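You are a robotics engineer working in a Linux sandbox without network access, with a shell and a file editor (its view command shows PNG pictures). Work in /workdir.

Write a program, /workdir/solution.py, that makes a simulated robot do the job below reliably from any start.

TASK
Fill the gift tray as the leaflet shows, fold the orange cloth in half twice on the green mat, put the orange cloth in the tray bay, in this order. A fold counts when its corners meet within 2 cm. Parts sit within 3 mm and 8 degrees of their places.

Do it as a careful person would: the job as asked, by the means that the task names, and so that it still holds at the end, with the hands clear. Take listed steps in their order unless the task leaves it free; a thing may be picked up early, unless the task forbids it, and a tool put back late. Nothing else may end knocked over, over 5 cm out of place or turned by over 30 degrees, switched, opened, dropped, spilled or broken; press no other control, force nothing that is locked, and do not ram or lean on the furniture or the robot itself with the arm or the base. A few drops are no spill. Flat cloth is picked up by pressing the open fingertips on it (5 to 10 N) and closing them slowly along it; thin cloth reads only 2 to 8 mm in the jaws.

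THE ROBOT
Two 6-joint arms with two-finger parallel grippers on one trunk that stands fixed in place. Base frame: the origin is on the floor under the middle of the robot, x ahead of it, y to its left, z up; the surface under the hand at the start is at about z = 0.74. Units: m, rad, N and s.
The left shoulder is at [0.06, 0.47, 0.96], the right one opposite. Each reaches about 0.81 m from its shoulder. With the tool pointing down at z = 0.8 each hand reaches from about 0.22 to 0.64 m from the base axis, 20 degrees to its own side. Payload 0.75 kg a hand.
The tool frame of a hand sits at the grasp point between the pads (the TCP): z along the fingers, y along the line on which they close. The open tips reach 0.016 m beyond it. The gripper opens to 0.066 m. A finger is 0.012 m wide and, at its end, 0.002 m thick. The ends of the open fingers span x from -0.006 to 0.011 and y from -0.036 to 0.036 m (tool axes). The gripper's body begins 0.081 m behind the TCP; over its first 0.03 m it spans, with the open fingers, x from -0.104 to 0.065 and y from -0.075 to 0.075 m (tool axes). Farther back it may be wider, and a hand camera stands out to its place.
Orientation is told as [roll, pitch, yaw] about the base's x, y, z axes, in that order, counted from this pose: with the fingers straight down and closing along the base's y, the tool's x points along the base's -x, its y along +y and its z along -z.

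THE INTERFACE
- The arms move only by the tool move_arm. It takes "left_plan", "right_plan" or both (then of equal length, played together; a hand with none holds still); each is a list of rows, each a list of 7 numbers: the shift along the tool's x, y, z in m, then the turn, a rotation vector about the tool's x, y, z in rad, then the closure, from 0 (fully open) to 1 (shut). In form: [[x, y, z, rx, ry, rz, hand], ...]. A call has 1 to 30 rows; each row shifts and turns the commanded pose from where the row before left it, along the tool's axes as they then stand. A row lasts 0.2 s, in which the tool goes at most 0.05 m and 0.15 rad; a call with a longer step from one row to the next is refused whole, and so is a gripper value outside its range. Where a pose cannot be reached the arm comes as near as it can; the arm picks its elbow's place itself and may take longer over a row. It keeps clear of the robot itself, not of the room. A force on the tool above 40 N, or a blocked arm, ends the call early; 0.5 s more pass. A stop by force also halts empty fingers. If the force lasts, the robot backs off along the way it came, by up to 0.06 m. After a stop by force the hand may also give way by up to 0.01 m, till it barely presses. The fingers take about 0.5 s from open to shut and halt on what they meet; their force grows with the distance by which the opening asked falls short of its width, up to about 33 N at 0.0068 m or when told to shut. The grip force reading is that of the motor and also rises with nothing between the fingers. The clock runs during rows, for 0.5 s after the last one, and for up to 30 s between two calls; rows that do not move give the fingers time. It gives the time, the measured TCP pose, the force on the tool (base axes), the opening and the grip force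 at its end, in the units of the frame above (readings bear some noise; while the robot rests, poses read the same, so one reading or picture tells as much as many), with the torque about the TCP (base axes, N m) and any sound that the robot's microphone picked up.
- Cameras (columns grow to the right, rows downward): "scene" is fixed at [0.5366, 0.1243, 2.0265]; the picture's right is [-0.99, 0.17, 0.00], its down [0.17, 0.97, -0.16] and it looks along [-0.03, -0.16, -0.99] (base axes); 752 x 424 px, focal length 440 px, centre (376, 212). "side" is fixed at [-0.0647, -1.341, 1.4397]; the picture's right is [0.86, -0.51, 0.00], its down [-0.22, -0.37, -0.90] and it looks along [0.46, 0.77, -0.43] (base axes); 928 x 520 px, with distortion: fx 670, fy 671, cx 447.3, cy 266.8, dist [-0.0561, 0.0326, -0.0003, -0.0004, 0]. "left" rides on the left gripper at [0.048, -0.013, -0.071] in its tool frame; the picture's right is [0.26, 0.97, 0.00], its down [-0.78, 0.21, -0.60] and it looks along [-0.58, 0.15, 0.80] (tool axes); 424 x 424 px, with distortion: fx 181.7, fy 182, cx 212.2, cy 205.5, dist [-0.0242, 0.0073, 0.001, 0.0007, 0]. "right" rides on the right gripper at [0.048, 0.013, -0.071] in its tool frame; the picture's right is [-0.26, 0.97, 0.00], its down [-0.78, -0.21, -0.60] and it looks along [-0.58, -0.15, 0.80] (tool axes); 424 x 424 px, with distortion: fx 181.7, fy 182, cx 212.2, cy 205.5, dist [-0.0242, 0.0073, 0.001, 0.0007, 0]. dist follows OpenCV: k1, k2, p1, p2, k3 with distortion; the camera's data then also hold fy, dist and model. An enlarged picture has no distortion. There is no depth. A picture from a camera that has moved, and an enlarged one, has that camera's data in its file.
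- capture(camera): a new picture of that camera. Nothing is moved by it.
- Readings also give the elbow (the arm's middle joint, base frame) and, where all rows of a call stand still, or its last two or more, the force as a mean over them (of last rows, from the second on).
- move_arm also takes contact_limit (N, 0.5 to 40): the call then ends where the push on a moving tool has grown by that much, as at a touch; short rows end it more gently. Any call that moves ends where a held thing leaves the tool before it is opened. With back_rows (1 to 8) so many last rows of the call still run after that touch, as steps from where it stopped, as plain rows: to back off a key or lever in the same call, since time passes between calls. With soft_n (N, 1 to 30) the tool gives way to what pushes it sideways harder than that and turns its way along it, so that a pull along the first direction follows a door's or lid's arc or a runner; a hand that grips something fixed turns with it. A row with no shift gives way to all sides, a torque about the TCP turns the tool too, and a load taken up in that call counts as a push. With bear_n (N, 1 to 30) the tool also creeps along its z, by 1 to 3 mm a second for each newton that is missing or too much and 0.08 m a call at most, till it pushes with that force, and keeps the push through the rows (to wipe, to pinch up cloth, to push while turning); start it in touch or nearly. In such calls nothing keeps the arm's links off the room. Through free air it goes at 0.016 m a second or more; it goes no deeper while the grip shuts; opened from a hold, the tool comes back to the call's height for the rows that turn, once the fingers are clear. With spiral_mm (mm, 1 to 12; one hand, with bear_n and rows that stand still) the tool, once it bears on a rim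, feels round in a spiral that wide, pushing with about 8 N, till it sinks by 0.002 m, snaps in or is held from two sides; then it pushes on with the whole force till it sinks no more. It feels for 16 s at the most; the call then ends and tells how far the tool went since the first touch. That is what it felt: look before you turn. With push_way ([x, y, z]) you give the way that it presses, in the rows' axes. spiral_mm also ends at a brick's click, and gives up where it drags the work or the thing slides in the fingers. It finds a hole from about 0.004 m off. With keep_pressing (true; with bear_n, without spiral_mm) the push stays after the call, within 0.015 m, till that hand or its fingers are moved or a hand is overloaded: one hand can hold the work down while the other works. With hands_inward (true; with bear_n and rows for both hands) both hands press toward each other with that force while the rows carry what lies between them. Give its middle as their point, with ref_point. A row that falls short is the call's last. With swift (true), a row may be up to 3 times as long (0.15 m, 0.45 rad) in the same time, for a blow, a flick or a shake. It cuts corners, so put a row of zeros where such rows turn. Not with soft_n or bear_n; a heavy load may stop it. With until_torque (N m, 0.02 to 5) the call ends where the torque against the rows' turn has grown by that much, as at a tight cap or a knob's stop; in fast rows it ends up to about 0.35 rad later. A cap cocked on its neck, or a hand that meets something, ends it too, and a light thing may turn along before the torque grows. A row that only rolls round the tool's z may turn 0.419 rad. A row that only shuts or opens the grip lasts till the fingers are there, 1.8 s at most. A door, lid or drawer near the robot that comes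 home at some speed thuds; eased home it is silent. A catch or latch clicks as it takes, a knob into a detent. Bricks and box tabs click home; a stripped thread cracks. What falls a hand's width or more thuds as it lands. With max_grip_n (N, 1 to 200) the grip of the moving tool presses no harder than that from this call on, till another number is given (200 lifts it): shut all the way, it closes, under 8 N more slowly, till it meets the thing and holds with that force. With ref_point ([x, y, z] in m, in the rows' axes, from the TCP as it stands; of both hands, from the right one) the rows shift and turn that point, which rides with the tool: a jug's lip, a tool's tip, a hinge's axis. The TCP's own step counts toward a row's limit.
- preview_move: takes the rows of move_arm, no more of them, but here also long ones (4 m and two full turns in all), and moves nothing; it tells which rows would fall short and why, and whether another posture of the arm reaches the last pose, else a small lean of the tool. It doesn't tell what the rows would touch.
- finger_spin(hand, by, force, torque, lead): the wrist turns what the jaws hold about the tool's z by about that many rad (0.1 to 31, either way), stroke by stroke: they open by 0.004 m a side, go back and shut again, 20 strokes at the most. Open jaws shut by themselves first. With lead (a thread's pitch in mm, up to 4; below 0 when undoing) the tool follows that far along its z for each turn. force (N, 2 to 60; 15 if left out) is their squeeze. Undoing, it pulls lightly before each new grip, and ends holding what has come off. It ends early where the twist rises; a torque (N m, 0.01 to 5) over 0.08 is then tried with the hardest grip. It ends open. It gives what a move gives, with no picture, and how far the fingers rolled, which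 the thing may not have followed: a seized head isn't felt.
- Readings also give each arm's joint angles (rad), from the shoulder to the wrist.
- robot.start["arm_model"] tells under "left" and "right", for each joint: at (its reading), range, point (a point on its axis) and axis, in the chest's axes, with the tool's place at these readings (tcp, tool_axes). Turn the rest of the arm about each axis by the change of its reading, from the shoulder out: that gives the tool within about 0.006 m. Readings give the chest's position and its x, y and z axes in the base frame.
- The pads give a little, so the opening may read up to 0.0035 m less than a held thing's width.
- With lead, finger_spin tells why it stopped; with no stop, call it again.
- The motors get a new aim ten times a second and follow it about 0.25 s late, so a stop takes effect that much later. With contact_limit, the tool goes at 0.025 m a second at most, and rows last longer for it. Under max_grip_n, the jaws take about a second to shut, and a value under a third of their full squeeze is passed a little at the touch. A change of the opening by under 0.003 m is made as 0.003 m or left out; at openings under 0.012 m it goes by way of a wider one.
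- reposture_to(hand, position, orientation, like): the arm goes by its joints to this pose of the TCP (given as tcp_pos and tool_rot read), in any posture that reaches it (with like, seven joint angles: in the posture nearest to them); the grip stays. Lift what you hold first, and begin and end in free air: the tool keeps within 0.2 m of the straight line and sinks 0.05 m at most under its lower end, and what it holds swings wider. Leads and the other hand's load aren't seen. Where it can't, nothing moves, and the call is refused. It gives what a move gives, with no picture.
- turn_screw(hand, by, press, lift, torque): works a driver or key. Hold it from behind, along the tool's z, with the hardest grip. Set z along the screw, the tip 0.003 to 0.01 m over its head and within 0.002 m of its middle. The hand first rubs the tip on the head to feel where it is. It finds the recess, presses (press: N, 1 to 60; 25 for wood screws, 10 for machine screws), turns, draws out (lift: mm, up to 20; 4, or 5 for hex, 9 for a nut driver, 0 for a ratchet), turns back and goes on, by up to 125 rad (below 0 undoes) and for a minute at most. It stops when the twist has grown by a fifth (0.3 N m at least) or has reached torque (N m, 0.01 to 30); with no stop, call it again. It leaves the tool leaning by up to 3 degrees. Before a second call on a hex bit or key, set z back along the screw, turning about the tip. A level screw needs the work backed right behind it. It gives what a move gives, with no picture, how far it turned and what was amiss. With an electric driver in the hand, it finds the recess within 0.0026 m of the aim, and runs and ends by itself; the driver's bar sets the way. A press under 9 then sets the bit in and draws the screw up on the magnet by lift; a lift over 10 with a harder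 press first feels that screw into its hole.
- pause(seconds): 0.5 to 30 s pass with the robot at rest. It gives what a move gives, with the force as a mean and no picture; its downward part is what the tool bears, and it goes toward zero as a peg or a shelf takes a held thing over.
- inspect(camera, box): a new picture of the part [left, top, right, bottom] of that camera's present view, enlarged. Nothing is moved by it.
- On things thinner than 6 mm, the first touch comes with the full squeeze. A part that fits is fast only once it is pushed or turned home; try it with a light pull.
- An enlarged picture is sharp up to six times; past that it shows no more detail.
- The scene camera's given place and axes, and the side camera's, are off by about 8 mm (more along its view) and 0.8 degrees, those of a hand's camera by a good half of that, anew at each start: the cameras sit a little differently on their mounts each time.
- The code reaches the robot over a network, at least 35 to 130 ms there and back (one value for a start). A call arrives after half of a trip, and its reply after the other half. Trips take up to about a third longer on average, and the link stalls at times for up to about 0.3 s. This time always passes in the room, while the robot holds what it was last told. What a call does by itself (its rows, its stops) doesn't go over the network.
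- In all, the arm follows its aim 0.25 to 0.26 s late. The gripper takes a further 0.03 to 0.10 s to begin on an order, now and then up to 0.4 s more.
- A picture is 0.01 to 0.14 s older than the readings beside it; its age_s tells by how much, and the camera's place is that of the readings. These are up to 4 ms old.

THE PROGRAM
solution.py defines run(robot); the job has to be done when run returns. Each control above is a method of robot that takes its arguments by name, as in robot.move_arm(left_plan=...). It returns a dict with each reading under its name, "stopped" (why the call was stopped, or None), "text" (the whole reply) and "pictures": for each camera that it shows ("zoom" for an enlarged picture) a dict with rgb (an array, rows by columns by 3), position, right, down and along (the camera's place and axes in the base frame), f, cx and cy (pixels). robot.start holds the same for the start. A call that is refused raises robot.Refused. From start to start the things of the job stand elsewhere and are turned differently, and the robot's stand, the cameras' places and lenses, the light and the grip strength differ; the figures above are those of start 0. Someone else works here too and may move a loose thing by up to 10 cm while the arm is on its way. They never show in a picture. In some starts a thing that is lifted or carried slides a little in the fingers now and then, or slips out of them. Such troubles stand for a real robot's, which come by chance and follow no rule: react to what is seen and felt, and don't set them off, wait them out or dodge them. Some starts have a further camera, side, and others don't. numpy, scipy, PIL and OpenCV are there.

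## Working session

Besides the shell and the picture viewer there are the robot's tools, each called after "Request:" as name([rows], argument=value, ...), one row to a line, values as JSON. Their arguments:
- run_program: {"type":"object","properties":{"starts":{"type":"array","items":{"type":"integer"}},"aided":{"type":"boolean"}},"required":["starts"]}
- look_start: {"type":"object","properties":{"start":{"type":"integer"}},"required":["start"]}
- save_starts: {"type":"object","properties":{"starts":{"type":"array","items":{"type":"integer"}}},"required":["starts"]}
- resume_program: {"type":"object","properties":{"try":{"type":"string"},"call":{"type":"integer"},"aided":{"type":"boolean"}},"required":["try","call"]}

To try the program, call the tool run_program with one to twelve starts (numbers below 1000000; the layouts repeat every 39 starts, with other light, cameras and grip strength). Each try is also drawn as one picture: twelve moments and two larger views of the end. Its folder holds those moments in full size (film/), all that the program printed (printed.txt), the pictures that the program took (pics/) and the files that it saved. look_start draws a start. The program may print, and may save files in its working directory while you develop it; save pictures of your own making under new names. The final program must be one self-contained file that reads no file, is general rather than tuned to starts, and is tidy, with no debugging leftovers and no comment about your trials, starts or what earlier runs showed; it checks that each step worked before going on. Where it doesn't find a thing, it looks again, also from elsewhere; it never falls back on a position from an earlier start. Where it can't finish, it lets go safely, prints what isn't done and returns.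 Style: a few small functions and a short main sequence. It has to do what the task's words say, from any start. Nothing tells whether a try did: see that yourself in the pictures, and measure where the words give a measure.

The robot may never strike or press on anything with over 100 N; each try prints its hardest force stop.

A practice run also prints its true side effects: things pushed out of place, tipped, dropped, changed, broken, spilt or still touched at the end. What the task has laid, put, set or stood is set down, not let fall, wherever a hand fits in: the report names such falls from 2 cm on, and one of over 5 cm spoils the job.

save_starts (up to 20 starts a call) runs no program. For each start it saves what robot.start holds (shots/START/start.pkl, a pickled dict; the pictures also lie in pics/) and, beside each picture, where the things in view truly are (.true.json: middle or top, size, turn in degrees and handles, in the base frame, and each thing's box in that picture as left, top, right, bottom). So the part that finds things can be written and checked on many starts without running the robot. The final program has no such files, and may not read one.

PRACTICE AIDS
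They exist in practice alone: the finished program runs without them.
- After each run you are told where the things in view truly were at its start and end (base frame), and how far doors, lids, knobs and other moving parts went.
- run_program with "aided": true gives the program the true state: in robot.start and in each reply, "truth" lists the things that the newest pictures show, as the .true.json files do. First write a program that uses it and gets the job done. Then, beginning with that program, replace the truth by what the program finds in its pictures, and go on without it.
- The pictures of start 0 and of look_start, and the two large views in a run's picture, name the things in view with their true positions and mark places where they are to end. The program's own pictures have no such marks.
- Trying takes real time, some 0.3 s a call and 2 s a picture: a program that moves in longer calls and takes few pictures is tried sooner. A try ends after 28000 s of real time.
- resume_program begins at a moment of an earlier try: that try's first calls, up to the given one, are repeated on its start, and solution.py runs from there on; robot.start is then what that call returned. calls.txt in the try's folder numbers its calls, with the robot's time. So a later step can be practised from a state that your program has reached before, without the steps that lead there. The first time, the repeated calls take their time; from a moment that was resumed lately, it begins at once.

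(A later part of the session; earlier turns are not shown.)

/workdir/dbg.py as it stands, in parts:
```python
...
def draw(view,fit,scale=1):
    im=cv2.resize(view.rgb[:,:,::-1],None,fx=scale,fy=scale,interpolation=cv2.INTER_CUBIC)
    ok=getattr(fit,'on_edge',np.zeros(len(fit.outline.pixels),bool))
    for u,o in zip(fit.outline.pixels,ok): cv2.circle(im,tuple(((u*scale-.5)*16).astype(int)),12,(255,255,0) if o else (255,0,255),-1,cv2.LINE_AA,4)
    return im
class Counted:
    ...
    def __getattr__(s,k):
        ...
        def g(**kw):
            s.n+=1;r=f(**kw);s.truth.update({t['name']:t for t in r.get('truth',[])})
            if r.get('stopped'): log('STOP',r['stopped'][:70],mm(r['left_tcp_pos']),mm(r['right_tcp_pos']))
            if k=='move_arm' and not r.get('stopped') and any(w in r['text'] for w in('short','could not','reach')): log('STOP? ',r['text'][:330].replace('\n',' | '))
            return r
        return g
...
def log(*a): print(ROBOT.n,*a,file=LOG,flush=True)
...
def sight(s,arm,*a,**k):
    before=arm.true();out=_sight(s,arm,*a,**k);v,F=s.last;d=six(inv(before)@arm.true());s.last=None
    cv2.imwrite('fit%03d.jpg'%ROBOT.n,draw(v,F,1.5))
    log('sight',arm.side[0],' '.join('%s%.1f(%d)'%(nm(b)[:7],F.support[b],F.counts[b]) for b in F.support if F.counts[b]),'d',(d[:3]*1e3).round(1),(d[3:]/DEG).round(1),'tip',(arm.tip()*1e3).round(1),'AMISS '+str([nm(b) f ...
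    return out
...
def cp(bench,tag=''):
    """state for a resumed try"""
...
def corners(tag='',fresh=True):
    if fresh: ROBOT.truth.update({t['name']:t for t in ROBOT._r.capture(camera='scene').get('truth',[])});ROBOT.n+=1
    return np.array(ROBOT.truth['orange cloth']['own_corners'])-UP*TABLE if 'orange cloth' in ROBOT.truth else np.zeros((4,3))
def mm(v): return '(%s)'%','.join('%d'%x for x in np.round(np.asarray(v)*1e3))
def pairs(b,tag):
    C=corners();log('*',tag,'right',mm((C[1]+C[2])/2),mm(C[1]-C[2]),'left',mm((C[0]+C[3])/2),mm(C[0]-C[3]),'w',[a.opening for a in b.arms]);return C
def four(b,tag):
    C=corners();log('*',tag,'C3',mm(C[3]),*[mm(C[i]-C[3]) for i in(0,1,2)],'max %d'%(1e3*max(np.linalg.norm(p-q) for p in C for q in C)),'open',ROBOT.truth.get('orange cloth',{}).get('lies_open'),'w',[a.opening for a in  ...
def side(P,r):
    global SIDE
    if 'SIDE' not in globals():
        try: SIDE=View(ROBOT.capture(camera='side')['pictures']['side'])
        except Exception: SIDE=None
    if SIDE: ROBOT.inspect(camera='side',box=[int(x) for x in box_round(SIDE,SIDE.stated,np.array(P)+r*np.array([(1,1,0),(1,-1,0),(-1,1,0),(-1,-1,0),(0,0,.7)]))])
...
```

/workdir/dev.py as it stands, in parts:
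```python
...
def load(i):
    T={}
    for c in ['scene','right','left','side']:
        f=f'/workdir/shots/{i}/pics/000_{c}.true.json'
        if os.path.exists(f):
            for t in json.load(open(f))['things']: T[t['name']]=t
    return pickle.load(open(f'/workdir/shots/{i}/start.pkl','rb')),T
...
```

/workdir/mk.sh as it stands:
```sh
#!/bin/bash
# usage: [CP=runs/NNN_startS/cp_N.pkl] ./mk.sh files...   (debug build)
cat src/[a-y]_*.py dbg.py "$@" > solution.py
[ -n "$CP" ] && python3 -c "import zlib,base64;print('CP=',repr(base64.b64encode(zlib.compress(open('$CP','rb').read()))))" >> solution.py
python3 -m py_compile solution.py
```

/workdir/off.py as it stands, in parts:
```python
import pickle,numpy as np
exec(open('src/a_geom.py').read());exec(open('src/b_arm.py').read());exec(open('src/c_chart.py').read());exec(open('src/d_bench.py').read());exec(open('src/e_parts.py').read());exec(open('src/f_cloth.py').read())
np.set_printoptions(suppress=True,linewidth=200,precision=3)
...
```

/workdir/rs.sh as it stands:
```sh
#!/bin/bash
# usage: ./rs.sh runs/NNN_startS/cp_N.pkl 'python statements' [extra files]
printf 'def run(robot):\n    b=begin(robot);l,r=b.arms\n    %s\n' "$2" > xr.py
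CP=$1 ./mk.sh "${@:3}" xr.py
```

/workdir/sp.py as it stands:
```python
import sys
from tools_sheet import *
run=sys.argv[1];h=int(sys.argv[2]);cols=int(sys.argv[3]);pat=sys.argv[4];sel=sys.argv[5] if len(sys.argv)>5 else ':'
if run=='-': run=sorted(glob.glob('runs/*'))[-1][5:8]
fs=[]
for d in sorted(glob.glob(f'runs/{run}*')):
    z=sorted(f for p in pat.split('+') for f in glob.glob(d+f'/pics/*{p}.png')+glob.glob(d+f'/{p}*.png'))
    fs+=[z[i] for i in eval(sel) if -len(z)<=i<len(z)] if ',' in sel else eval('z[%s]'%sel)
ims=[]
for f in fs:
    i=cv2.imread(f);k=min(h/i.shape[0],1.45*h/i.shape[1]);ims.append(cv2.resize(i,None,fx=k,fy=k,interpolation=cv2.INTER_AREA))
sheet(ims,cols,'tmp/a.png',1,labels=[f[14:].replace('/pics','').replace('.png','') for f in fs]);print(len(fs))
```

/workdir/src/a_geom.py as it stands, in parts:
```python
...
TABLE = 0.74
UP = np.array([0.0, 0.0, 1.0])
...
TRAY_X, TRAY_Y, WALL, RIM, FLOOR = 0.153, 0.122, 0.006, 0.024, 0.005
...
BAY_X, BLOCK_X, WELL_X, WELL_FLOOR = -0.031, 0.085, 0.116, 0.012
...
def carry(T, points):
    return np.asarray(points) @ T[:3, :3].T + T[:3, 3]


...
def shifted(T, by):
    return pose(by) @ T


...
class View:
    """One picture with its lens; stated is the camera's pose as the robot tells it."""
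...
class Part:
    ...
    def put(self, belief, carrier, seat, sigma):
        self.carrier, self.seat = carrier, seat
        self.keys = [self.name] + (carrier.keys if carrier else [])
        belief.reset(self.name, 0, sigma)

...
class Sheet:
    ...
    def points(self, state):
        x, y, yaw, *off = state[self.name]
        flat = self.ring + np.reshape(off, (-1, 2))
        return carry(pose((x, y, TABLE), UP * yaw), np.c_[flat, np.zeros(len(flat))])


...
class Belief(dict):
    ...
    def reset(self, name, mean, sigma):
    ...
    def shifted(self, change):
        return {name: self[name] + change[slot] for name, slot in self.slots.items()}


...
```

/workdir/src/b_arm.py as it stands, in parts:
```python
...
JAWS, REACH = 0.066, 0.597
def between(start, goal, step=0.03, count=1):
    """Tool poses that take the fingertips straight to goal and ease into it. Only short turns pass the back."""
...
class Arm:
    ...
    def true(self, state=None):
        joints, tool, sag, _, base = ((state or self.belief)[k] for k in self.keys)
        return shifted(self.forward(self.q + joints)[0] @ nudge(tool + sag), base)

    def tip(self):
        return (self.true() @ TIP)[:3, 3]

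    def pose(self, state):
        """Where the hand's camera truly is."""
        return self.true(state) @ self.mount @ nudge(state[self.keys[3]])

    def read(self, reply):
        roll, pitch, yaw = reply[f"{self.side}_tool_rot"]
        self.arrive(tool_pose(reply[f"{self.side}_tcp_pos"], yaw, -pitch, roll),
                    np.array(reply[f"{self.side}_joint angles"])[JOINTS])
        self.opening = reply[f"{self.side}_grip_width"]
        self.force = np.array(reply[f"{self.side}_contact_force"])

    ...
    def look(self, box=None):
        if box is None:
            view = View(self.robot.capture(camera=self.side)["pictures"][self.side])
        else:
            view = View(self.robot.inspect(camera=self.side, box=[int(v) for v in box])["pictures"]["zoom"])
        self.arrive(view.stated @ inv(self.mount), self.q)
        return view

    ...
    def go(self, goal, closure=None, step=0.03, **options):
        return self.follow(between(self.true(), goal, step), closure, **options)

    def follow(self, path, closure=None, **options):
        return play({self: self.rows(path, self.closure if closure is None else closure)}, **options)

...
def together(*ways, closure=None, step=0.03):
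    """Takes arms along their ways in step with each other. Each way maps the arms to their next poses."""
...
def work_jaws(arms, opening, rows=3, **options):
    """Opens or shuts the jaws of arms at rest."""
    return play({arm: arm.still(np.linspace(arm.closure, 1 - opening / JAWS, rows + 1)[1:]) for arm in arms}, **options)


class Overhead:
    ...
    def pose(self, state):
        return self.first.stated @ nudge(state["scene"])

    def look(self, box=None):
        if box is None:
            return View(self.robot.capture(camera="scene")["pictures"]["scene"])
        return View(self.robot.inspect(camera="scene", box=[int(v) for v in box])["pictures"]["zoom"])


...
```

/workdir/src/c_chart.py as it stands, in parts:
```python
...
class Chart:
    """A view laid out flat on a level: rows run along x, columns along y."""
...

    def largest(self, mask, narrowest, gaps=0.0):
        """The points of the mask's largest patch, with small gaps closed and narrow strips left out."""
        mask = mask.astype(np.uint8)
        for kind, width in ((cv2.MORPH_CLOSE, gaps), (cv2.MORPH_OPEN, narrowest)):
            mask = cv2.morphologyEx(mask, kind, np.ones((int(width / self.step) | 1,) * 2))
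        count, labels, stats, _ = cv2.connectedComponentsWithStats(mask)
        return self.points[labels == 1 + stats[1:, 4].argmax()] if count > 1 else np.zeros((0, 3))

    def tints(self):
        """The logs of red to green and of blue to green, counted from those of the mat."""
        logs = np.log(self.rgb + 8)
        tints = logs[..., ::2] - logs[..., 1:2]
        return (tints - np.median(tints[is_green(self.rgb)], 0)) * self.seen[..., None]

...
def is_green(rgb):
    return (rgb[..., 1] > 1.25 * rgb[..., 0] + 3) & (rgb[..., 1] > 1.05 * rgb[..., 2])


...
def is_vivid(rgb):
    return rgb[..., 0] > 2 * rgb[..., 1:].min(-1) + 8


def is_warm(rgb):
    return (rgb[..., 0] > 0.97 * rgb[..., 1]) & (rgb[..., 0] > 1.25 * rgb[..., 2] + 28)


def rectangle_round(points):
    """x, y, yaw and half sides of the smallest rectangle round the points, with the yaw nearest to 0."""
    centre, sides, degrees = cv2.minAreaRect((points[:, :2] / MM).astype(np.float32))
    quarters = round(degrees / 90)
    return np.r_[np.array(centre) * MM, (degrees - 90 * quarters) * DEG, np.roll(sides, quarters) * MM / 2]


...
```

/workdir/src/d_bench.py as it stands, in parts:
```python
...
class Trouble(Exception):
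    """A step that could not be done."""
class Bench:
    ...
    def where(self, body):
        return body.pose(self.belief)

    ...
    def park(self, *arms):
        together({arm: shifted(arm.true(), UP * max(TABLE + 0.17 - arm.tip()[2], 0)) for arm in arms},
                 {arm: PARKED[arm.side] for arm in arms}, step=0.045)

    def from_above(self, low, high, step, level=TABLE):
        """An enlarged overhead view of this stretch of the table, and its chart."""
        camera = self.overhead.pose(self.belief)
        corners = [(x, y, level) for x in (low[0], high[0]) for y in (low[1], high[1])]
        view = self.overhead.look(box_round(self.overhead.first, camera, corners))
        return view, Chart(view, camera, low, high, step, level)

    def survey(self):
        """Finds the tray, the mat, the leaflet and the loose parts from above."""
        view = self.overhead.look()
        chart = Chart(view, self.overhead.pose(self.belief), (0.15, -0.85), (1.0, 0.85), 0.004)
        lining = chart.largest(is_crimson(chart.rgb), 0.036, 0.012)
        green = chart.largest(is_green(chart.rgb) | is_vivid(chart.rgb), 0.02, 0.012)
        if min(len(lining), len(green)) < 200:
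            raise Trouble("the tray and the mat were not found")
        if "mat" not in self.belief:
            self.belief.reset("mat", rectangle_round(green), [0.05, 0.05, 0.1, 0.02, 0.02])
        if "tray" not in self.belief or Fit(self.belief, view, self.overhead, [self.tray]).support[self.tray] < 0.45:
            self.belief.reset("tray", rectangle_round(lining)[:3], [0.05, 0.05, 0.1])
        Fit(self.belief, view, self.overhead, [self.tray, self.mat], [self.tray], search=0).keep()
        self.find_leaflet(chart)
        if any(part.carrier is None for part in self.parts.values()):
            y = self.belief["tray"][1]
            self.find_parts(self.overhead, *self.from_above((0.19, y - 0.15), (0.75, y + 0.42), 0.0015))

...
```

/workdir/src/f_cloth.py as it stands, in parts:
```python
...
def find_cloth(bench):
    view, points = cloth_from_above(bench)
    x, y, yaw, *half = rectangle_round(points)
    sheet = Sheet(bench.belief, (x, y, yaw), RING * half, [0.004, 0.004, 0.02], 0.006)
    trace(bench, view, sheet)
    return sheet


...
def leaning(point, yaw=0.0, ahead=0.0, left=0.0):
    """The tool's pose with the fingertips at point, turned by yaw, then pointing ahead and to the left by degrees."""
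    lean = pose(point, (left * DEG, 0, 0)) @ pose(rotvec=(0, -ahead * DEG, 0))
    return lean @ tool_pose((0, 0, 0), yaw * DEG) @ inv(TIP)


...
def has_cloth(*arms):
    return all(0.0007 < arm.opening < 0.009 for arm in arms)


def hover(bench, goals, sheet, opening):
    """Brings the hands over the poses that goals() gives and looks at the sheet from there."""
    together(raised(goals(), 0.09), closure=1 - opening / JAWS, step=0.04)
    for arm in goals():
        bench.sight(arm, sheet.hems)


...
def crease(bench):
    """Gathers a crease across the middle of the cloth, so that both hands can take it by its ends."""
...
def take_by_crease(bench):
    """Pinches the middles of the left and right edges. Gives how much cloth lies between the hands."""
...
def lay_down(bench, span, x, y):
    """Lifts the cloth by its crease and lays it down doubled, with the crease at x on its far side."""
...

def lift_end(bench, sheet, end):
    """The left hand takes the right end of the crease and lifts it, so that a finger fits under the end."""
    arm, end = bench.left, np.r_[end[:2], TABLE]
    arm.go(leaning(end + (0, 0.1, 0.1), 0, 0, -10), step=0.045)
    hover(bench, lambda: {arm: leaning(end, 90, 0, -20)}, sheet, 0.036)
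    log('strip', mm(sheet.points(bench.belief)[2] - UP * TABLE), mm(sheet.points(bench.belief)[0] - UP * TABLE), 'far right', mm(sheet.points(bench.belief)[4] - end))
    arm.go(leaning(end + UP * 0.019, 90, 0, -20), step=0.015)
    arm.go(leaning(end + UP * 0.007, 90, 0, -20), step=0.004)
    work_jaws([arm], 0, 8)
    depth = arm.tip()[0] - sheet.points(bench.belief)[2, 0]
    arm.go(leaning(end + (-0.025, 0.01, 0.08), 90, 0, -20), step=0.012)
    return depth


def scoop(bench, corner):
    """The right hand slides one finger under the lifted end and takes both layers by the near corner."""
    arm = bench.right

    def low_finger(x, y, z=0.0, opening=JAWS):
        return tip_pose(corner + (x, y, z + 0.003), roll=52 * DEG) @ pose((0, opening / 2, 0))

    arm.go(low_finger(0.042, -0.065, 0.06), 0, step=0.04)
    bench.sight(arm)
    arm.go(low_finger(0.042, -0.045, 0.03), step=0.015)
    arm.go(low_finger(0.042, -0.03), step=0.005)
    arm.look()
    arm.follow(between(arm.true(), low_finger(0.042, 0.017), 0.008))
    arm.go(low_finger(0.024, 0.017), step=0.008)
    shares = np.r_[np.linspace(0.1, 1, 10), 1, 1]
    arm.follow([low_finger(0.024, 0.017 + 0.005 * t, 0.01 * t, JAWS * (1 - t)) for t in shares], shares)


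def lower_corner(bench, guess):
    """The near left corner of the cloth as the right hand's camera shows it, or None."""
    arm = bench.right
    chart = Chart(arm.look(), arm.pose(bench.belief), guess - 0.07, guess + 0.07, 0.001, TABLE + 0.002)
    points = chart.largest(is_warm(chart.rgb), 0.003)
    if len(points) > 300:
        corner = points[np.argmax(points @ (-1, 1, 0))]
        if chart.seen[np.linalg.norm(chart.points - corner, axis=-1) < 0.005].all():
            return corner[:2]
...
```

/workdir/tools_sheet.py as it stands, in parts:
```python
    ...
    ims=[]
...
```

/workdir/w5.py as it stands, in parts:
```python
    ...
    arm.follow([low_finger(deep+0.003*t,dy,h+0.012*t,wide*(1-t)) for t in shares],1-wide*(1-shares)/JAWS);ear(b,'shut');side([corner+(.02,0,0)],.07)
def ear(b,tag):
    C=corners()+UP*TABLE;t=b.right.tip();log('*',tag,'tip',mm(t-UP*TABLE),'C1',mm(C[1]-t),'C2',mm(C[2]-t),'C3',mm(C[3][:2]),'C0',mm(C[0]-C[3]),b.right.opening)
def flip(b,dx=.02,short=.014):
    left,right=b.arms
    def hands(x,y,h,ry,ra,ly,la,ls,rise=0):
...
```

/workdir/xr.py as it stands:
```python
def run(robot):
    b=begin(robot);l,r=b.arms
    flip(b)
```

View /workdir/tmp/a.png

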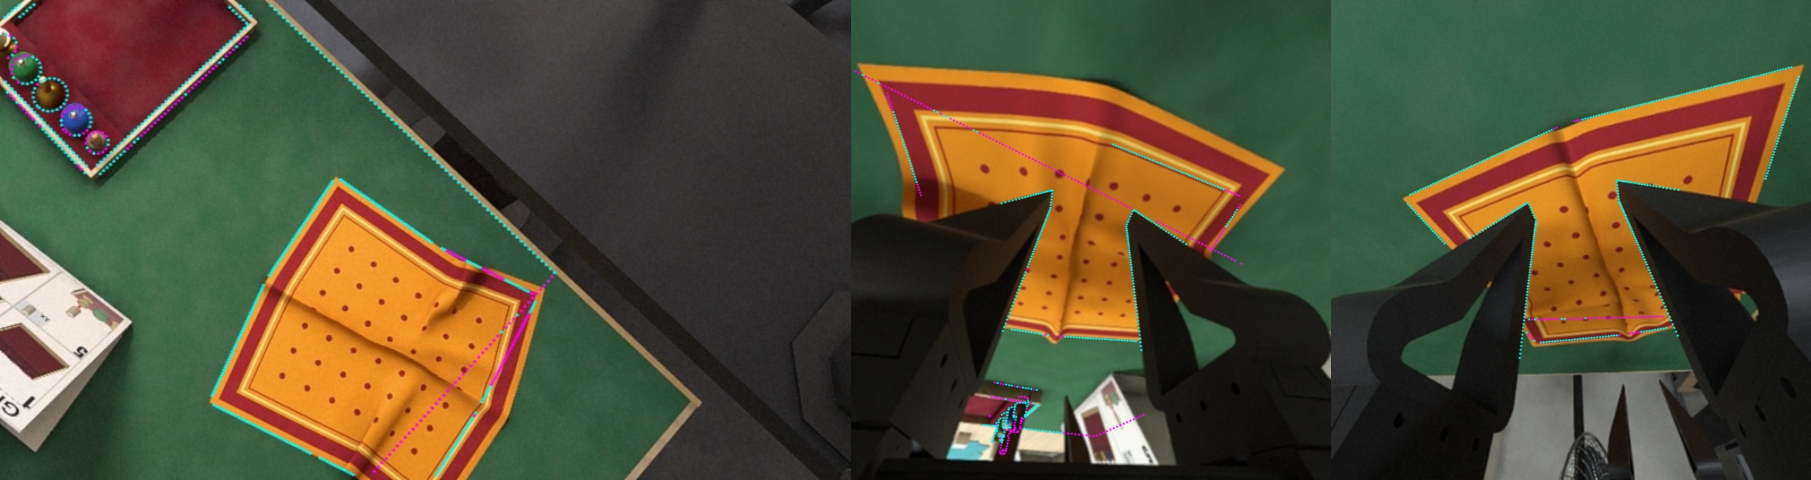

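```bash
cd /workdir; cat dev.py | head -40; cat > tmp/mat.py <<'E'
import pickle,json,glob,numpy as np
for f in 'a_geom b_arm c_chart d_bench e_parts f_cloth'.split(): exec(open('src/%s.py'%f).read())
np.set_printoptions(suppress=True,linewidth=200,precision=3)
for s in range(40):
    st=pickle.load(open(f'shots/{s}/start.pkl','rb'));v=View(st['pictures']['scene'])
    T={t['name']:t for t in (lambda j:j if isinstance(j,list) else j['things'])(json.load(open(glob.glob(f'shots/{s}/pics/*scene.true.json')[0])))}
    chart=Chart(v,v.stated,(0.15,-0.85),(1.0,0.85),0.004)
    old=rectangle_round(chart.largest(is_green(chart.rgb)|is_vivid(chart.rgb),0.02,0.012))
    m=(is_green(chart.rgb)&(np.linalg.norm(chart.tints(),axis=-1)<.15)).astype(np.uint8);m=cv2.morphologyEx(m,cv2.MORPH_OPEN,np.ones((7,7)))
    new=rectangle_round(chart.points[m>0]);t=np.r_[T['green mat']['top'][:2],0,.34,.54]
    print(s,((old-t)*1e3).round(),((new-t)*1e3).round())
E
python3 tmp/mat.py
```

```text
import json,pickle,numpy as np,cv2,glob,os
from tools_sheet import sheet
def load(i):
    T={}
    for c in ['scene','right','left','side']:
        f=f'/workdir/shots/{i}/pics/000_{c}.true.json'
        if os.path.exists(f):
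            for t in json.load(open(f))['things']: T[t['name']]=t
    return pickle.load(open(f'/workdir/shots/{i}/start.pkl','rb')),T
def pic(f):
    p=json.load(open(f.replace('.png','.json')))
    for k in ['position','right','down','along','dist']:
        if k in p: p[k]=np.array(p[k],float)
    p['rgb']=cv2.imread(f)[:,:,::-1].copy()
    return p
def proj(p,P):
    d=np.asarray(P,float)-p['position']
    z=d@p['along'];x=(d@p['right'])/z;y=(d@p['down'])/z
    if 'dist' in p:
        k1,k2,p1,p2,k3=p['dist'];r=x*x+y*y;g=1+r*(k1+r*(k2+r*k3))
        x,y=x*g+2*p1*x*y+p2*(r+2*x*x),y*g+p1*(r+2*y*y)+2*p2*x*y
    return np.stack([p['cx']+p['f']*x,p['cy']+p.get('fy',p['f'])*y],-1)
def rect(p,o,u,v,w,h):
    U,V=np.meshgrid(np.arange(w),np.arange(h))
    uv=proj(p,np.asarray(o)+U[...,None]*np.asarray(u)+V[...,None]*np.asarray(v)).astype(np.float32)
    return cv2.remap(p['rgb'][:,:,::-1].copy(),uv[...,0]-.5,uv[...,1]-.5,cv2.INTER_CUBIC)
NAMES={'incense stand':'stand','blue powder jar':'blue jar','brass bell':'bell','green powder jar':'green jar','brass candlestick':'candlestick','white candle':'candle','stubby incense stick':'stick'}
0 [ -7.  -0.  -0.  -6. -10.] [ -5.  -0.  -0.  -8. -10.]
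1 [20. -5. -9. -5. -6.] [21. -4. -9. -6. -7.]
2 [-44.   3.  18. -34.  -4.] [-50.   3.  13. -42.  -5.]
3 [-21. -88.   0.  -4. -86.] [-16.  -6.  -9.  -4.  -3.]
4 [ 2. -3. 11. -4. -6.] [ 3. -4. 12. -6. -6.]
5 [-17.  56.   0.  -8. -46.] [-15.  18.   0. -10.  -8.]
6 [ -7. -12.   0.  -2.  -6.] [ -5. -12.   0.  -4.  -6.]
7 [ 7.  4. -0. -0.  2.] [ 9.  5. -8. -2.  1.]
8 [-17.  20.   0. -16.  -2.] [-106.    2.  235.  -76.   52.]
9 [-5.  9. 11. -2.  0.] [-5. 10. 12. -2.  0.]
10 [ 9. -0.  0.  2.  2.] [ 9. -0.  7. -1.  1.]
11 [13.  5. -8. -1. -2.] [ 13.   5. -10.  -3.  -3.]
12 [ 15.  50.   0.  -4. -64.] [ 15.  -7.  -8.  -7. -10.]
13 [  8.   4.  -5.  -1. -17.] [  9. -12.   0.  -2.  -2.]
14 [-9. 14.  0.  0. -4.] [-9. 14.  0. -4. -4.]
15 [11. -6.  6. -4. -6.] [10. -6.  8. -5. -8.]
16 [ 23. -14.   0.  -4.  -4.] [ 25. -14.   0.  -6.  -8.]
17 [-13. -16.   0.  -4.  -6.] [-13. -18.  -0.  -4.  -8.]
18 [ 9.  8.  0.  2. -2.] [ 7.  9. -6. -1. -1.]
19 [11. 13. -7. -1. -1.] [11. 14. -6. -4. -1.]
20 [ -5.   0.   0.  -8. -10.] [ -4.  -0.  -7.  -8. -11.]
21 [-12.  60. -13.  -6. -84.] [-13. -18. -10.  -7.  -7.]
22 [-11.  22.   0.  -2.  -4.] [-7. 24.  9. -4. -5.]
23 [ 1. 12.  0. -2. -2.] [ 1. 12.  0. -2. -2.]
24 [-6. -5. 11.  1.  1.] [-7. -5. 10. -2. -1.]
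25 [ -2.  42.   7.  -2. -46.] [ 1. -3.  7. -1. -2.]
26 [ 3. -6.  0.  2.  2.] [ 1. -6. -8. -0.  1.]
27 [  9. -16. -13.  -1.  -4.] [ 10. -17. -10.  -3.  -7.]
28 [ 19.   3. -14.   1.   0.] [ 19.   3. -13.  -1.  -1.]
29 [ -2. -25.   5.   1.   4.] [ -3. -24.   0.  -2.   2.]
30 [ 27.  58.   0.   4. -60.] [25. -6.  0.  2.  4.]
31 [ 8. -7. 10. -2. -3.] [ 9. -6.  6. -5. -5.]
32 [19. 16.  0. -4. -6.] [17. 16.  0. -6. -6.]
33 [  9.  52.  -7.  -4. -52.] [ 8.  4. -6. -4. -4.]
34 [ -5.  -6.   0.  -8. -12.] [ -3.  -8.   0. -10. -14.]
35 [  1.  -0.  -0.  -6. -10.] [  3.  -0.   0.  -8. -10.]
36 [5. 4. 0. 2. 2.] [ 5.  4.  0. -2.  2.]
37 [ 8. 22.  8.  0. -1.] [ 5. 22.  0. -2.  0.]
38 [-3. -6. -0. -6. -8.] [-1. -6.  0. -8. -8.]
39 [ 3. 12.  0. -4. -6.] [ 2. 11. -8. -5. -6.]
```

```bash
cd /workdir; python3 - <<'E'
s=open('src/c_chart.py').read()
s=s.replace('''    def largest(self, mask, narrowest, gaps=0.0):
        """The points of the mask's largest patch, with small gaps closed and narrow strips left out."""
        mask = mask.astype(np.uint8)
        for kind, width in ((cv2.MORPH_CLOSE, gaps), (cv2.MORPH_OPEN, narrowest)):
            mask = cv2.morphologyEx(mask, kind, np.ones((int(width / self.step) | 1,) * 2))
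        count, labels, stats, _ = cv2.connectedComponentsWithStats(mask)
''','''    def cleaned(self, mask, narrowest, gaps=0.0):
        """The mask with small gaps closed and narrow strips left out."""
        mask = mask.astype(np.uint8)
        for kind, width in ((cv2.MORPH_CLOSE, gaps), (cv2.MORPH_OPEN, narrowest)):
            mask = cv2.morphologyEx(mask, kind, np.ones((int(width / self.step) | 1,) * 2))
        return mask

    def largest(self, mask, narrowest, gaps=0.0):
        """The points of the cleaned mask's largest patch."""
        count, labels, stats, _ = cv2.connectedComponentsWithStats(self.cleaned(mask, narrowest, gaps))
''')
open('src/c_chart.py','w').write(s)
s=open('src/d_bench.py').read()
s=s.replace('''            self.belief.reset("mat", rectangle_round(green), [0.05, 0.05, 0.1, 0.02, 0.02])
''','''            alike = chart.cleaned(is_green(chart.rgb) & (np.linalg.norm(chart.tints(), axis=-1) < 0.15), 0.028)
            green = np.vstack([green, chart.points[alike > 0]])
            self.belief.reset("mat", rectangle_round(green), [0.05, 0.05, 0.1, 0.02, 0.02])
''')
open('src/d_bench.py','w').write(s)
s=open('tmp/mat.py').read()
s=s.replace("new=rectangle_round(chart.points[m>0])","new=rectangle_round(np.vstack([chart.points[m>0],chart.largest(is_green(chart.rgb)|is_vivid(chart.rgb),0.02,0.012)]))").replace("    print(s,","    if abs(new-t).max()>.028: print(s,")
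open('tmp/mat.py','w').write(s)
s=open('dbg.py').read()
s=s.replace("""any(w in r['text'] for w in('short','could not','reach')): log('STOP? ',r['text'][:330].replace('\\n',' | '))""","""any(w in r['text'] for w in('short','could not','reach')): log('STOP? ',' | '.join(l for l in r['text'].split('\\n') if any(w in l for w in('short','could not','reach')))[:330])""")
open('dbg.py','w').write(s)
E
python3 tmp/mat.py; grep -n "STOP? " dbg.py | cut -c1-80
```

```text
2 [-44.   3.  18. -34.  -4.] [-44.   3.  18. -34.  -4.]
19:            if k=='move_arm' and not r.get('stopped') and any(w in r['text'] 
```

```bash
cd /workdir; cp src/f_cloth.py old/f_cloth_v1.py; python3 - <<'E'
s=open('src/f_cloth.py').read()
s=s[:s.index('def lift_end(')]+'''def lift_end(bench, sheet, end):
    """The left hand takes the right end of the crease and lifts it, so that a finger fits under the near corner."""
    arm = bench.left
    arm.go(leaning(np.r_[end[:2], TABLE] + (0, 0.1, 0.1), 0, 0, -10), step=0.045)
    for out, height in ((0.011, 0.007), (0.007, 0.003), (0.002, 0.0)):
        point = np.r_[end[:2], TABLE] + (out, -0.004, 0)
        hover(bench, lambda: {arm: leaning(point, 90, 0, -20)}, sheet, 0.036)
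        arm.go(leaning(point + UP * 0.019, 90, 0, -20), step=0.015)
        arm.go(leaning(point + UP * height, 90, 0, -20), step=0.004)
        work_jaws([arm], 0, 8)
        if has_cloth(arm):
            arm.go(leaning(point + (-0.025, 0.01, 0.09), 90, 0, -20), step=0.012)
            return
        log('* end missed')
        work_jaws([arm], 0.036)
    raise Trouble("the end of the doubled cloth could not be taken")


def outmost(bench, guess, way):
    """The cloth's corner that points this way, as the right hand's camera shows it on the level of guess, or None."""
    arm = bench.right
    chart = Chart(arm.look(), arm.pose(bench.belief), guess - 0.07, guess + 0.07, 0.001, guess[2])
    points = chart.largest(is_warm(chart.rgb), 0.003)
    if len(points) > 300:
        corner = points[np.argmax(points @ way)]
        if chart.seen[np.linalg.norm(chart.points - corner, axis=-1) < 0.005].all():
            return corner


def scoop(bench, corner, opening=0.05):
    """The right hand slides one finger under the lifted corner and takes both layers."""
    arm, rays = bench.right, []

    def low_finger(x, y, height, opening=opening):
        return leaning((corner[0] + x, corner[1] + y, TABLE + height), 90, 46) @ pose((0, -opening / 2, 0))

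    arm.go(leaning((0.3, -0.25, 0.92), 45, 25, -5), 1 - opening / JAWS, step=0.045)
    for place, step in (((-0.04, -0.03, 0.06), 0.04), ((-0.035, 0.03, 0.03), 0.015)):
        arm.go(low_finger(*place), step=step)
        bench.sight(arm)
        point = outmost(bench, corner, (-1, -1, 0))
        if point is None:
            raise Trouble("the lifted corner of the cloth was not seen")
        way = arm.pose(bench.belief)[:3, 3] - point
        rays.append((point, way / way[2]))
    (p, u), (q, v) = rays
    corner = (p + q + (u + v) * ((q - p) @ (u - v)) / ((u - v) @ (u - v) + 0.04)) / 2
    C = corners() + UP * TABLE; log('* tri', mm(corner - C[1]), 'C2', mm(C[2] - C[1]), 'z', mm(C[1:3, 2] - TABLE))
    arm.go(low_finger(-0.025, 0.014, 0.004), step=0.006)
    arm.go(low_finger(0.02, 0.014, 0.004), step=0.008)
    shares = np.r_[np.linspace(0.1, 1, 10), 1, 1]
    arm.follow([low_finger(0.02 + 0.003 * t, 0.014, 0.004 + 0.016 * t, opening * (1 - t)) for t in shares],
               1 - opening * (1 - shares) / JAWS)
    ear(bench, 'shut')


# Steps of the turn: how far short of the lower corner and how high the hands are, the right hand's yaw and lean
# ahead, and the left hand's yaw, lean ahead and lean to the left.
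TURNING = [(0.16, 0.115, 215, 48, 10, 5, -42), (0.11, 0.07, 248, 45, 40, 0, -34), (0.06, 0.04, 266, 45, 70, 0, -28),
           (0.03, 0.026, 268, 45, 88, 0, -26)]


def turn_over(bench, dx=0.016, short=0.008):
    """Both hands draw the right end up and back, then pull it low over the rest till the corners meet."""
    left, right = bench.arms
    span, (x, y, _) = np.linalg.norm(left.tip() - right.tip()), right.tip()
    log('* span %.3f' % span)

    def hands(x, y, height, yaw, ahead, *lean, rise=0.0, more=0.015):
        far = np.sqrt((span + more) ** 2 - rise ** 2)
        return {right: leaning((x, y, TABLE + height), yaw, ahead),
                left: leaning((x + far, y, TABLE + height + rise), *lean)}

    together(hands((x + 0.31) / 2, y - 0.015, 0.07, 115, 50, 65, 0, -35, rise=0.03, more=0.005),
             hands(0.31, (y - 0.135) / 2, 0.12, 150, 50, 30, 0, -42, rise=0.01, more=0.01),
             hands(0.305, -0.135, 0.155, 185, 50, 0, 12, -45), step=0.012)
    bench.robot.pause(seconds=1)
    ear(bench, 'hung'); side([right.tip() + (.06, 0, -.04)], .1)
    corner = np.array([0.315, 0.075, TABLE + 0.002])
    for back, *rest in TURNING:
        seen = outmost(bench, corner, (-1, 1, 0))
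        corner = corner if seen is None else seen
        C = corners(); log('* C3', mm(C[3][:2]), mm(C[0] - C[3]), 'seen', seen is not None and mm((seen - C[3])[:2]))
        together(hands(corner[0] + dx, corner[1] - back, *rest), step=0.012)
    cp(bench, 'turned')
    return corner


def let_fall(bench, corner, dx=0.016, short=0.008):
    """The left hand lets go; the right one lays its corner on the lower one and draws back."""
    left, right = bench.arms
    left.go(shifted(left.true(), (0, 0.02, -0.008)), step=0.008)
    work_jaws([left], 0.016, 1)
    left.go(shifted(left.true(), UP * 0.05), step=0.01)
    bench.park(left)
    seen = outmost(bench, corner, (-1, 1, 0))
    corner = corner if seen is None else seen
    C = corners(); log('* C3', mm(C[3][:2]), mm(C[0] - C[3]), 'seen', seen is not None and mm((seen - C[3])[:2]))
    point = corner + (dx, -short, 0.016)
    right.go(leaning(point, 268, 45), step=0.006)
    ear(bench, 'laid'); side([right.tip() + (.06, 0, -.02)], .09); t = right.tip()
    work_jaws([right], 0.016, 1)
    right.go(shifted(right.true(), (-0.035, 0, 0.004)), step=0.01)
    together(*[{right: leaning(point + shift, yaw, ahead)} for shift, yaw, ahead in
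               (((-0.01, 0, 0.14), 230, 20), ((0, -0.1, 0.2), 160, 10), ((-0.03, -0.2, 0.2), 90, 10))], step=0.04)
    bench.park(right)
    C = four(bench, 'FOLD2'); log('* fell', mm((C[1] - t)[:2]), mm((C[2] - t)[:2]))


def take_by_fold(bench, along=0.73, inside=0.035, opening=0.05, height=-0.002):
    """The right hand pins the cloth behind its last fold and gathers the fold against that finger."""
    arm, sheet = bench.right, find_cloth(bench)
    cv2.imwrite('fit%03d.jpg' % ROBOT.n, draw(*bench.last)); bench.last = None
    points = sheet.points(bench.belief)
    fold = np.r_[points[2, 0] + along * (points[4, 0] - points[2, 0]), points[3, 1:]]

    def jaws(opening, height):
        return leaning(fold + (0, inside - opening / 2, height), 0, 10)

    arm.go(jaws(opening, 0.1), 1 - opening / JAWS, step=0.04)
    bench.sight(arm)
    arm.follow(between(arm.true(), jaws(opening, 0.02), 0.015) + between(jaws(opening, 0.02), jaws(opening, height), 0.004))
    openings = np.r_[np.linspace(opening, 0, 13)[1:], 0, 0]
    arm.follow([jaws(w, height) for w in openings], 1 - openings / JAWS)
    four(bench, 'shut')


def draw_into_bay(bench, height=0.038):
    """Draws the folded cloth over the tray's rim and lets go of it in the bay."""
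    arm, start = bench.right, bench.right.tip()
    x, y, _ = carry(bench.where(bench.tray), (BAY_X + 0.045, TRAY_Y, 0))
    way = [(start[0], start[1] - 0.01, height), (x, y + 0.01, height), (x, y - 0.09, height), (x, y - 0.15, 0.02),
           (x, y - 0.185, 0.011)]
    together(*[{arm: leaning(UP * TABLE + point, 0, 10)} for point in way], step=0.012)
    four(bench, 'drag')
    work_jaws([arm], 0.024, 1)
    arm.go(shifted(arm.true(), UP * 0.05), step=0.01)
    bench.park(arm)
'''
open('src/f_cloth.py','w').write(s)
open('dbg.py','a').write('''
def ear(b,tag):
    C=corners()+UP*TABLE;t=b.right.tip();log('*',tag,'tip',mm(t-UP*TABLE),'C1',mm(C[1]-t),'C2',mm(C[2]-t),'C3',mm(C[3][:2]),'C0',mm(C[0]-C[3]),[a.opening for a in b.arms])
''')
E
cat > y5.py <<'E'
def fold1(b):
    crease(b);s=take_by_crease(b);cp(b,"pinched %.3f"%s);b.end=lay_down(b,s,.445,.145);pairs(b,"laid");cp(b,"fold1")
def fold2(b):
    sh=find_cloth(b);cv2.imwrite('fit%03d.jpg'%ROBOT.n,draw(*b.last));b.last=None;lift_end(b,sh,b.end);b.sh=sh;cp(b,'sail')
    scoop(b,sh.points(b.belief)[2]+(.012,0,.012));cp(b,'scooped')
    b.corner=turn_over(b);let_fall(b,b.corner);b.from_above((.24,-.17),(.52,.14),.01);cp(b,'fold2')
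def bay(b,**k):
    take_by_fold(b,**k);cp(b,'loop');draw_into_bay(b);four(b,'BAY');x,y=b.belief['tray'][:2];b.from_above((x-.16,y-.13),(x+.1,y+.13),.01)
E
./rs.sh runs/081_start1/cp_195.pkl 'fold2(b);bay(b);stars()' y5.py
```

```text
(no output)
```

Request:
resume_program(try="081_start1", call=195, aided=true)

```text
start 1: the program ran to its end; ended at 397 s after 67 calls; force stops 0; side effects: none; picture: runs/108_start1/film.png
truly, at the start (base frame, m): incense stand middle [0.493, -0.096, 0.757], turned 58.0 degrees; blue powder jar middle [0.398, -0.11, 0.765], turned -89.0 degrees; brass bell middle [0.353, -0.034, 0.779], turned 152.0 degrees; green powder jar middle [0.579, -0.018, 0.765], turned -121.0 degrees; brass candlestick middle [0.477, -0.012, 0.763], turned -71.0 degrees; white candle middle [0.261, -0.127, 0.765], turned -165.0 degrees; stubby incense stick middle [0.26, -0.024, 0.758], turned -95.0 degrees; orange cloth middle [0.484, 0.206, 0.742], its own corners [[0.321, 0.377, 0.74], [0.307, 0.048, 0.74], [0.647, 0.033, 0.74], [0.661, 0.363, 0.74]], 100% lying open; green mat top [0.547, 0.02, 0.74], turned -90.0 degrees; tray bay top [0.365, -0.285, 0.745], turned -90.0 degrees; red-lined gift tray middle [0.396, -0.285, 0.752], turned -90.0 degrees
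truly, at the end (base frame, m): incense stand middle [0.511, -0.191, 0.769], turned 57.0 degrees; blue powder jar middle [0.511, -0.232, 0.777], turned -80.0 degrees; brass bell middle [0.513, -0.283, 0.791], turned 151.0 degrees; green powder jar middle [0.511, -0.331, 0.777], turned 148.0 degrees; brass candlestick middle [0.512, -0.377, 0.775], turned -56.0 degrees; white candle middle [0.513, -0.377, 0.807], turned -166.0 degrees; stubby incense stick middle [0.512, -0.191, 0.792], turned -96.0 degrees; orange cloth middle [0.392, -0.294, 0.753], its own corners [[0.344, -0.222, 0.745], [0.356, -0.314, 0.752], [0.337, -0.191, 0.745], [0.356, -0.213, 0.745]], 16% lying open; green mat top [0.547, 0.02, 0.74], turned -90.0 degrees; tray bay top [0.365, -0.285, 0.745], turned -90.0 degrees; gold parcel middle [0.337, -0.675, 0.757], turned -85.0 degrees; wick packet middle [0.447, -0.675, 0.755], turned -93.0 degrees; teal box lid flap middle [0.412, -0.783, 0.741], turned to 0.0 degrees (shut 90.0, open 0.0); teal box left lid wing middle [0.276, -0.896, 0.741], turned to 0.0 degrees (shut 90.0, open 0.0); teal box lid middle [0.412, -0.899, 0.741], turned to 0.0 degrees (shut 90.0, open 0.0)
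truly, parts that move: teal box lid flap turns from 90 (shut) to 0 (open) degrees: 0 at the start, 0 to 0 on the way, 0 at the end; teal box left lid wing turns from 90 (shut) to 0 (open) degrees: 0 at the start, 0 to 0 on the way, 0 at the end; teal box lid turns from 90 (shut) to 0 (open) degrees: 0 at the start, 0 to 0 on the way, 0 at the end
211 * tri (-18,-6,-1) C2 (-18,-9,-5) z (23,18)
215 * shut tip (359,-38,17) C1 (-5,-5,-2) C2 (-20,-12,12) C3 (286,279) C0 (3,4,0) [0.002, 0.002]
215 * span 0.112
218 * hung tip (306,-132,159) C1 (29,2,-47) C2 (-18,0,15) C3 (340,67) C0 (3,3,0) [0.002, 0.0017]
222 * C3 (340,66) (3,3,0) seen (9,0)
225 * C3 (338,61) (4,3,2) seen (9,-1)
228 * C3 (337,60) (5,3,2) seen False
231 * C3 (337,60) (4,3,2) seen (9,-1)
238 * C3 (335,59) (4,4,0) seen (8,-1)
240 * laid tip (359,49,19) C1 (35,-65,-10) C2 (-22,5,10) C3 (335,59) C0 (4,4,1) [0.016, 0.0017]
247 * FOLD2 C3 (335,59,0) (4,4,1) (59,-76,9) (-1,11,11) max 105 open 0.19 w [0.016, 0.0157]
247 * fell (35,-66) (-25,21)
254 * shut C3 (335,53,0) (5,7,0) (61,-68,8) (5,21,11) max 105 open 0.16 w [0.016, 0.0022]
257 * drag C3 (360,-213,5) (-12,-10,2) (-3,-105,7) (-10,20,0) max 125 open 0.15 w [0.016, 0.0022]
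261 * BAY C3 (356,-213,5) (-12,-9,0) (0,-101,7) (-19,22,0) max 124 open 0.16 w [0.016, 0.0241]
```

```bash
cd /workdir; python3 sp.py - 330 3 zoom 1:
```

```text
5
```

View /workdir/tmp/a.png

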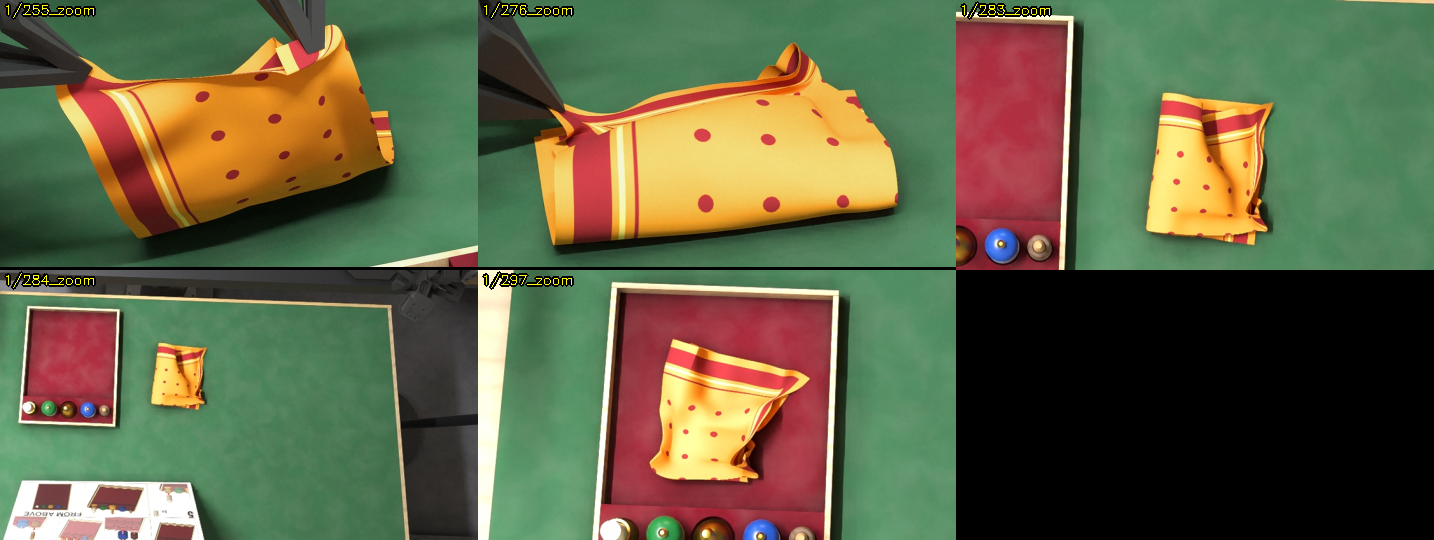

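```bash
cd /workdir; sed -i '/^def flip/,$d' w7.py; ./rs.sh runs/081_start1/cp_195.pkl 'sh=find_cloth(b);b.last=None;r.go(tool_pose((.5,-.5,1.05)),step=.045);side([b.end],.04);lift3(b,sh,b.end,pin=0,h=.007,inn=-.004,opening=.036);b.sh=sh;cp(b);stars()' w7.py
```

```text
(no output)
```

Request:
resume_program(try="081_start1", call=195, aided=true)

```text
start 1: the program ran to its end; ended at 309 s after 15 calls; force stops 0; side effects: gift cloth is still touched; picture: runs/109_start1/film.png
truly, at the start (base frame, m): incense stand middle [0.493, -0.096, 0.757], turned 58.0 degrees; blue powder jar middle [0.398, -0.11, 0.765], turned -89.0 degrees; brass bell middle [0.353, -0.034, 0.779], turned 152.0 degrees; green powder jar middle [0.579, -0.018, 0.765], turned -121.0 degrees; brass candlestick middle [0.477, -0.012, 0.763], turned -71.0 degrees; white candle middle [0.261, -0.127, 0.765], turned -165.0 degrees; stubby incense stick middle [0.26, -0.024, 0.758], turned -95.0 degrees; orange cloth middle [0.484, 0.206, 0.742], its own corners [[0.321, 0.377, 0.74], [0.307, 0.048, 0.74], [0.647, 0.033, 0.74], [0.661, 0.363, 0.74]], 100% lying open; green mat top [0.547, 0.02, 0.74], turned -90.0 degrees; tray bay top [0.365, -0.285, 0.745], turned -90.0 degrees; red-lined gift tray middle [0.396, -0.285, 0.752], turned -90.0 degrees
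truly, at the end (base frame, m): incense stand middle [0.511, -0.191, 0.769], turned 57.0 degrees; blue powder jar middle [0.511, -0.232, 0.777], turned -80.0 degrees; brass bell middle [0.513, -0.283, 0.791], turned 151.0 degrees; green powder jar middle [0.511, -0.331, 0.777], turned 148.0 degrees; brass candlestick middle [0.512, -0.377, 0.775], turned -56.0 degrees; white candle middle [0.513, -0.377, 0.807], turned -166.0 degrees; stubby incense stick middle [0.512, -0.191, 0.792], turned -96.0 degrees; orange cloth middle [0.368, 0.133, 0.757], its own corners [[0.291, 0.297, 0.74], [0.311, -0.037, 0.753], [0.306, -0.045, 0.753], [0.288, 0.292, 0.74]], 42% lying open; green mat top [0.547, 0.02, 0.74], turned -90.0 degrees; tray bay top [0.365, -0.285, 0.745], turned -90.0 degrees; red-lined gift tray middle [0.396, -0.285, 0.752], turned -90.0 degrees; wick packet middle [0.447, -0.675, 0.755], turned -93.0 degrees; gold parcel middle [0.337, -0.675, 0.757], turned -85.0 degrees; leaflet middle [0.781, -0.178, 0.873], turned -89.0 degrees; teal box lid flap middle [0.412, -0.783, 0.741], turned to 0.0 degrees (shut 90.0, open 0.0)
truly, parts that move: teal box lid flap turns from 90 (shut) to 0 (open) degrees: 0 at the start, 0 to 0 on the way, 0 at the end; teal box left lid wing turns from 90 (shut) to 0 (open) degrees: 0 at the start, 0 to 0 on the way, 0 at the end; teal box lid turns from 90 (shut) to 0 (open) degrees: 0 at the start, 0 to 0 on the way, 0 at the end
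206 * pinched 0.0017 C1 (317,-36,1) C1-C2 (2,7,1) C0-C3 (4,3,0)
207 * depth 0.133
209 * sail C1 (311,-37,13) C1-C2 (5,8,0) C0-C3 (4,5,0)
```

```bash
cd /workdir; python3 sp.py - 330 2 zoom 1:
```

```text
4
```

View /workdir/tmp/a.png

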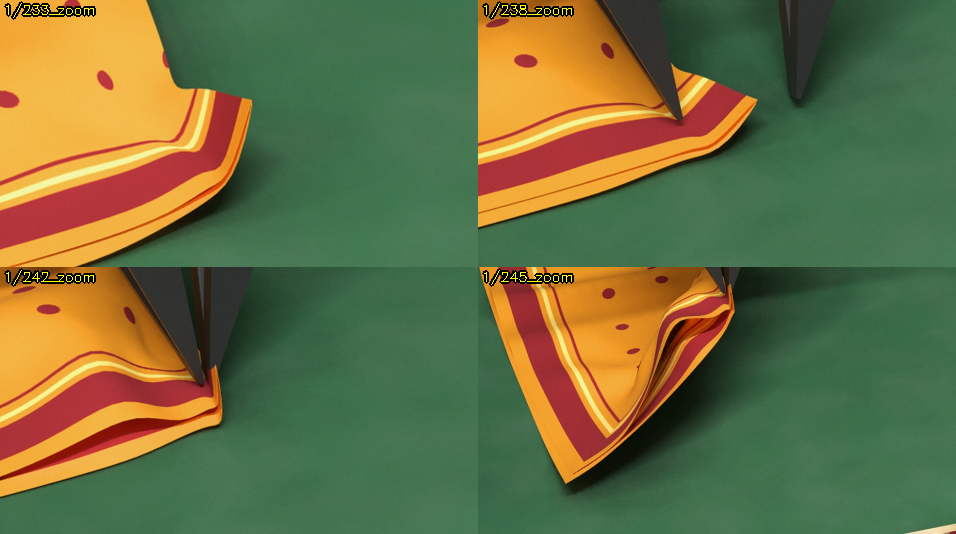

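```bash
cd /workdir; python3 - <<'E'
s=open('src/f_cloth.py').read()
a,b=s.index('def lift_end('),s.index('def outmost(')
s=s[:a]+'''def gather(arm, jaws, opening, height):
    """Comes down open and shuts while the hand moves so that one finger stays put. jaws gives the hand's poses."""
    above = jaws(opening, 0.02)
    arm.follow(between(arm.true(), above, 0.015) + between(above, jaws(opening, height), 0.004))
    openings = np.r_[np.linspace(opening, 0, 12)[1:], 0, 0]
    arm.follow([jaws(width, height) for width in openings], 1 - openings / JAWS)
    return has_cloth(arm)


def lift_end(bench, sheet, end):
    """The left hand takes the right end of the crease and lifts it, so that a finger fits under the near corner."""
    arm, end = bench.left, np.r_[end[:2], TABLE] + (0.002, -0.004, 0)

    def jaws(opening, height):
        return leaning(end + (opening / 2, 0, height), 90, 0, -20)

    arm.go(leaning(end + (0, 0.1, 0.1), 0, 0, -10), step=0.045)
    for height in (0.007, 0.003, 0.0):
        hover(bench, lambda: {arm: jaws(0.038, 0)}, sheet, 0.038)
        if gather(arm, jaws, 0.038, height):
            arm.go(shifted(jaws(0, 0.09), (-0.015, 0.01, 0)), step=0.012)
            return
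        log('* end missed')
        work_jaws([arm], 0.02, 1)
    raise Trouble("the end of the doubled cloth could not be taken")


'''+s[b:]
s=s.replace('''    arm.go(low_finger(-0.025, 0.014, 0.004), step=0.006)
    arm.go(low_finger(0.02, 0.014, 0.004), step=0.008)''','''    arm.go(low_finger(-0.025, 0.02, 0.004), step=0.006)
    arm.go(low_finger(0.023, 0.02, 0.004), step=0.008)''').replace("low_finger(0.02 + 0.003 * t, 0.014,","low_finger(0.023 + 0.003 * t, 0.02,")
s=s.replace('''    arm.follow(between(arm.true(), jaws(opening, 0.02), 0.015) + between(jaws(opening, 0.02), jaws(opening, height), 0.004))
    openings = np.r_[np.linspace(opening, 0, 13)[1:], 0, 0]
    arm.follow([jaws(w, height) for w in openings], 1 - openings / JAWS)
''','''    gather(arm, jaws, opening, height)
''')
s=s.replace("def turn_over(bench, dx=0.016, short=0.008)","def turn_over(bench, dx=0.02)").replace("def let_fall(bench, corner, dx=0.016, short=0.008)","def let_fall(bench, corner, dx=0.02, short=0.014)")
s=s.replace('''    left.go(shifted(left.true(), (0, 0.02, -0.008)), step=0.008)
    work_jaws([left], 0.016, 1)
    left.go(shifted(left.true(), UP * 0.05), step=0.01)
''','''    left.go(shifted(left.true(), (0, 0.015, -0.008)), step=0.008)
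    work_jaws([left], 0.016, 1)
    far = left.tip(); side([far - (.04, 0, .01)], .09)
    together(*[{left: leaning(np.r_[far[:2], TABLE] + shift, 90, 0, -26)} for shift in
               ((0, 0, 0.06), (0, -0.045, 0.06), (0, -0.045, 0.02))], step=0.015); side([far - (.04, 0, .01)], .09)
    together(*[{left: leaning(np.r_[far[:2], TABLE] + shift, 90, 0, -26)} for shift in
               ((0, -0.01, 0.013), (0, 0.035, 0.013), (0, 0.035, 0.06))], step=0.008)
''')
open('src/f_cloth.py','w').write(s)
E
./rs.sh runs/081_start1/cp_195.pkl 'fold2(b);bay(b);stars()' y5.py
```

```text
(no output)
```

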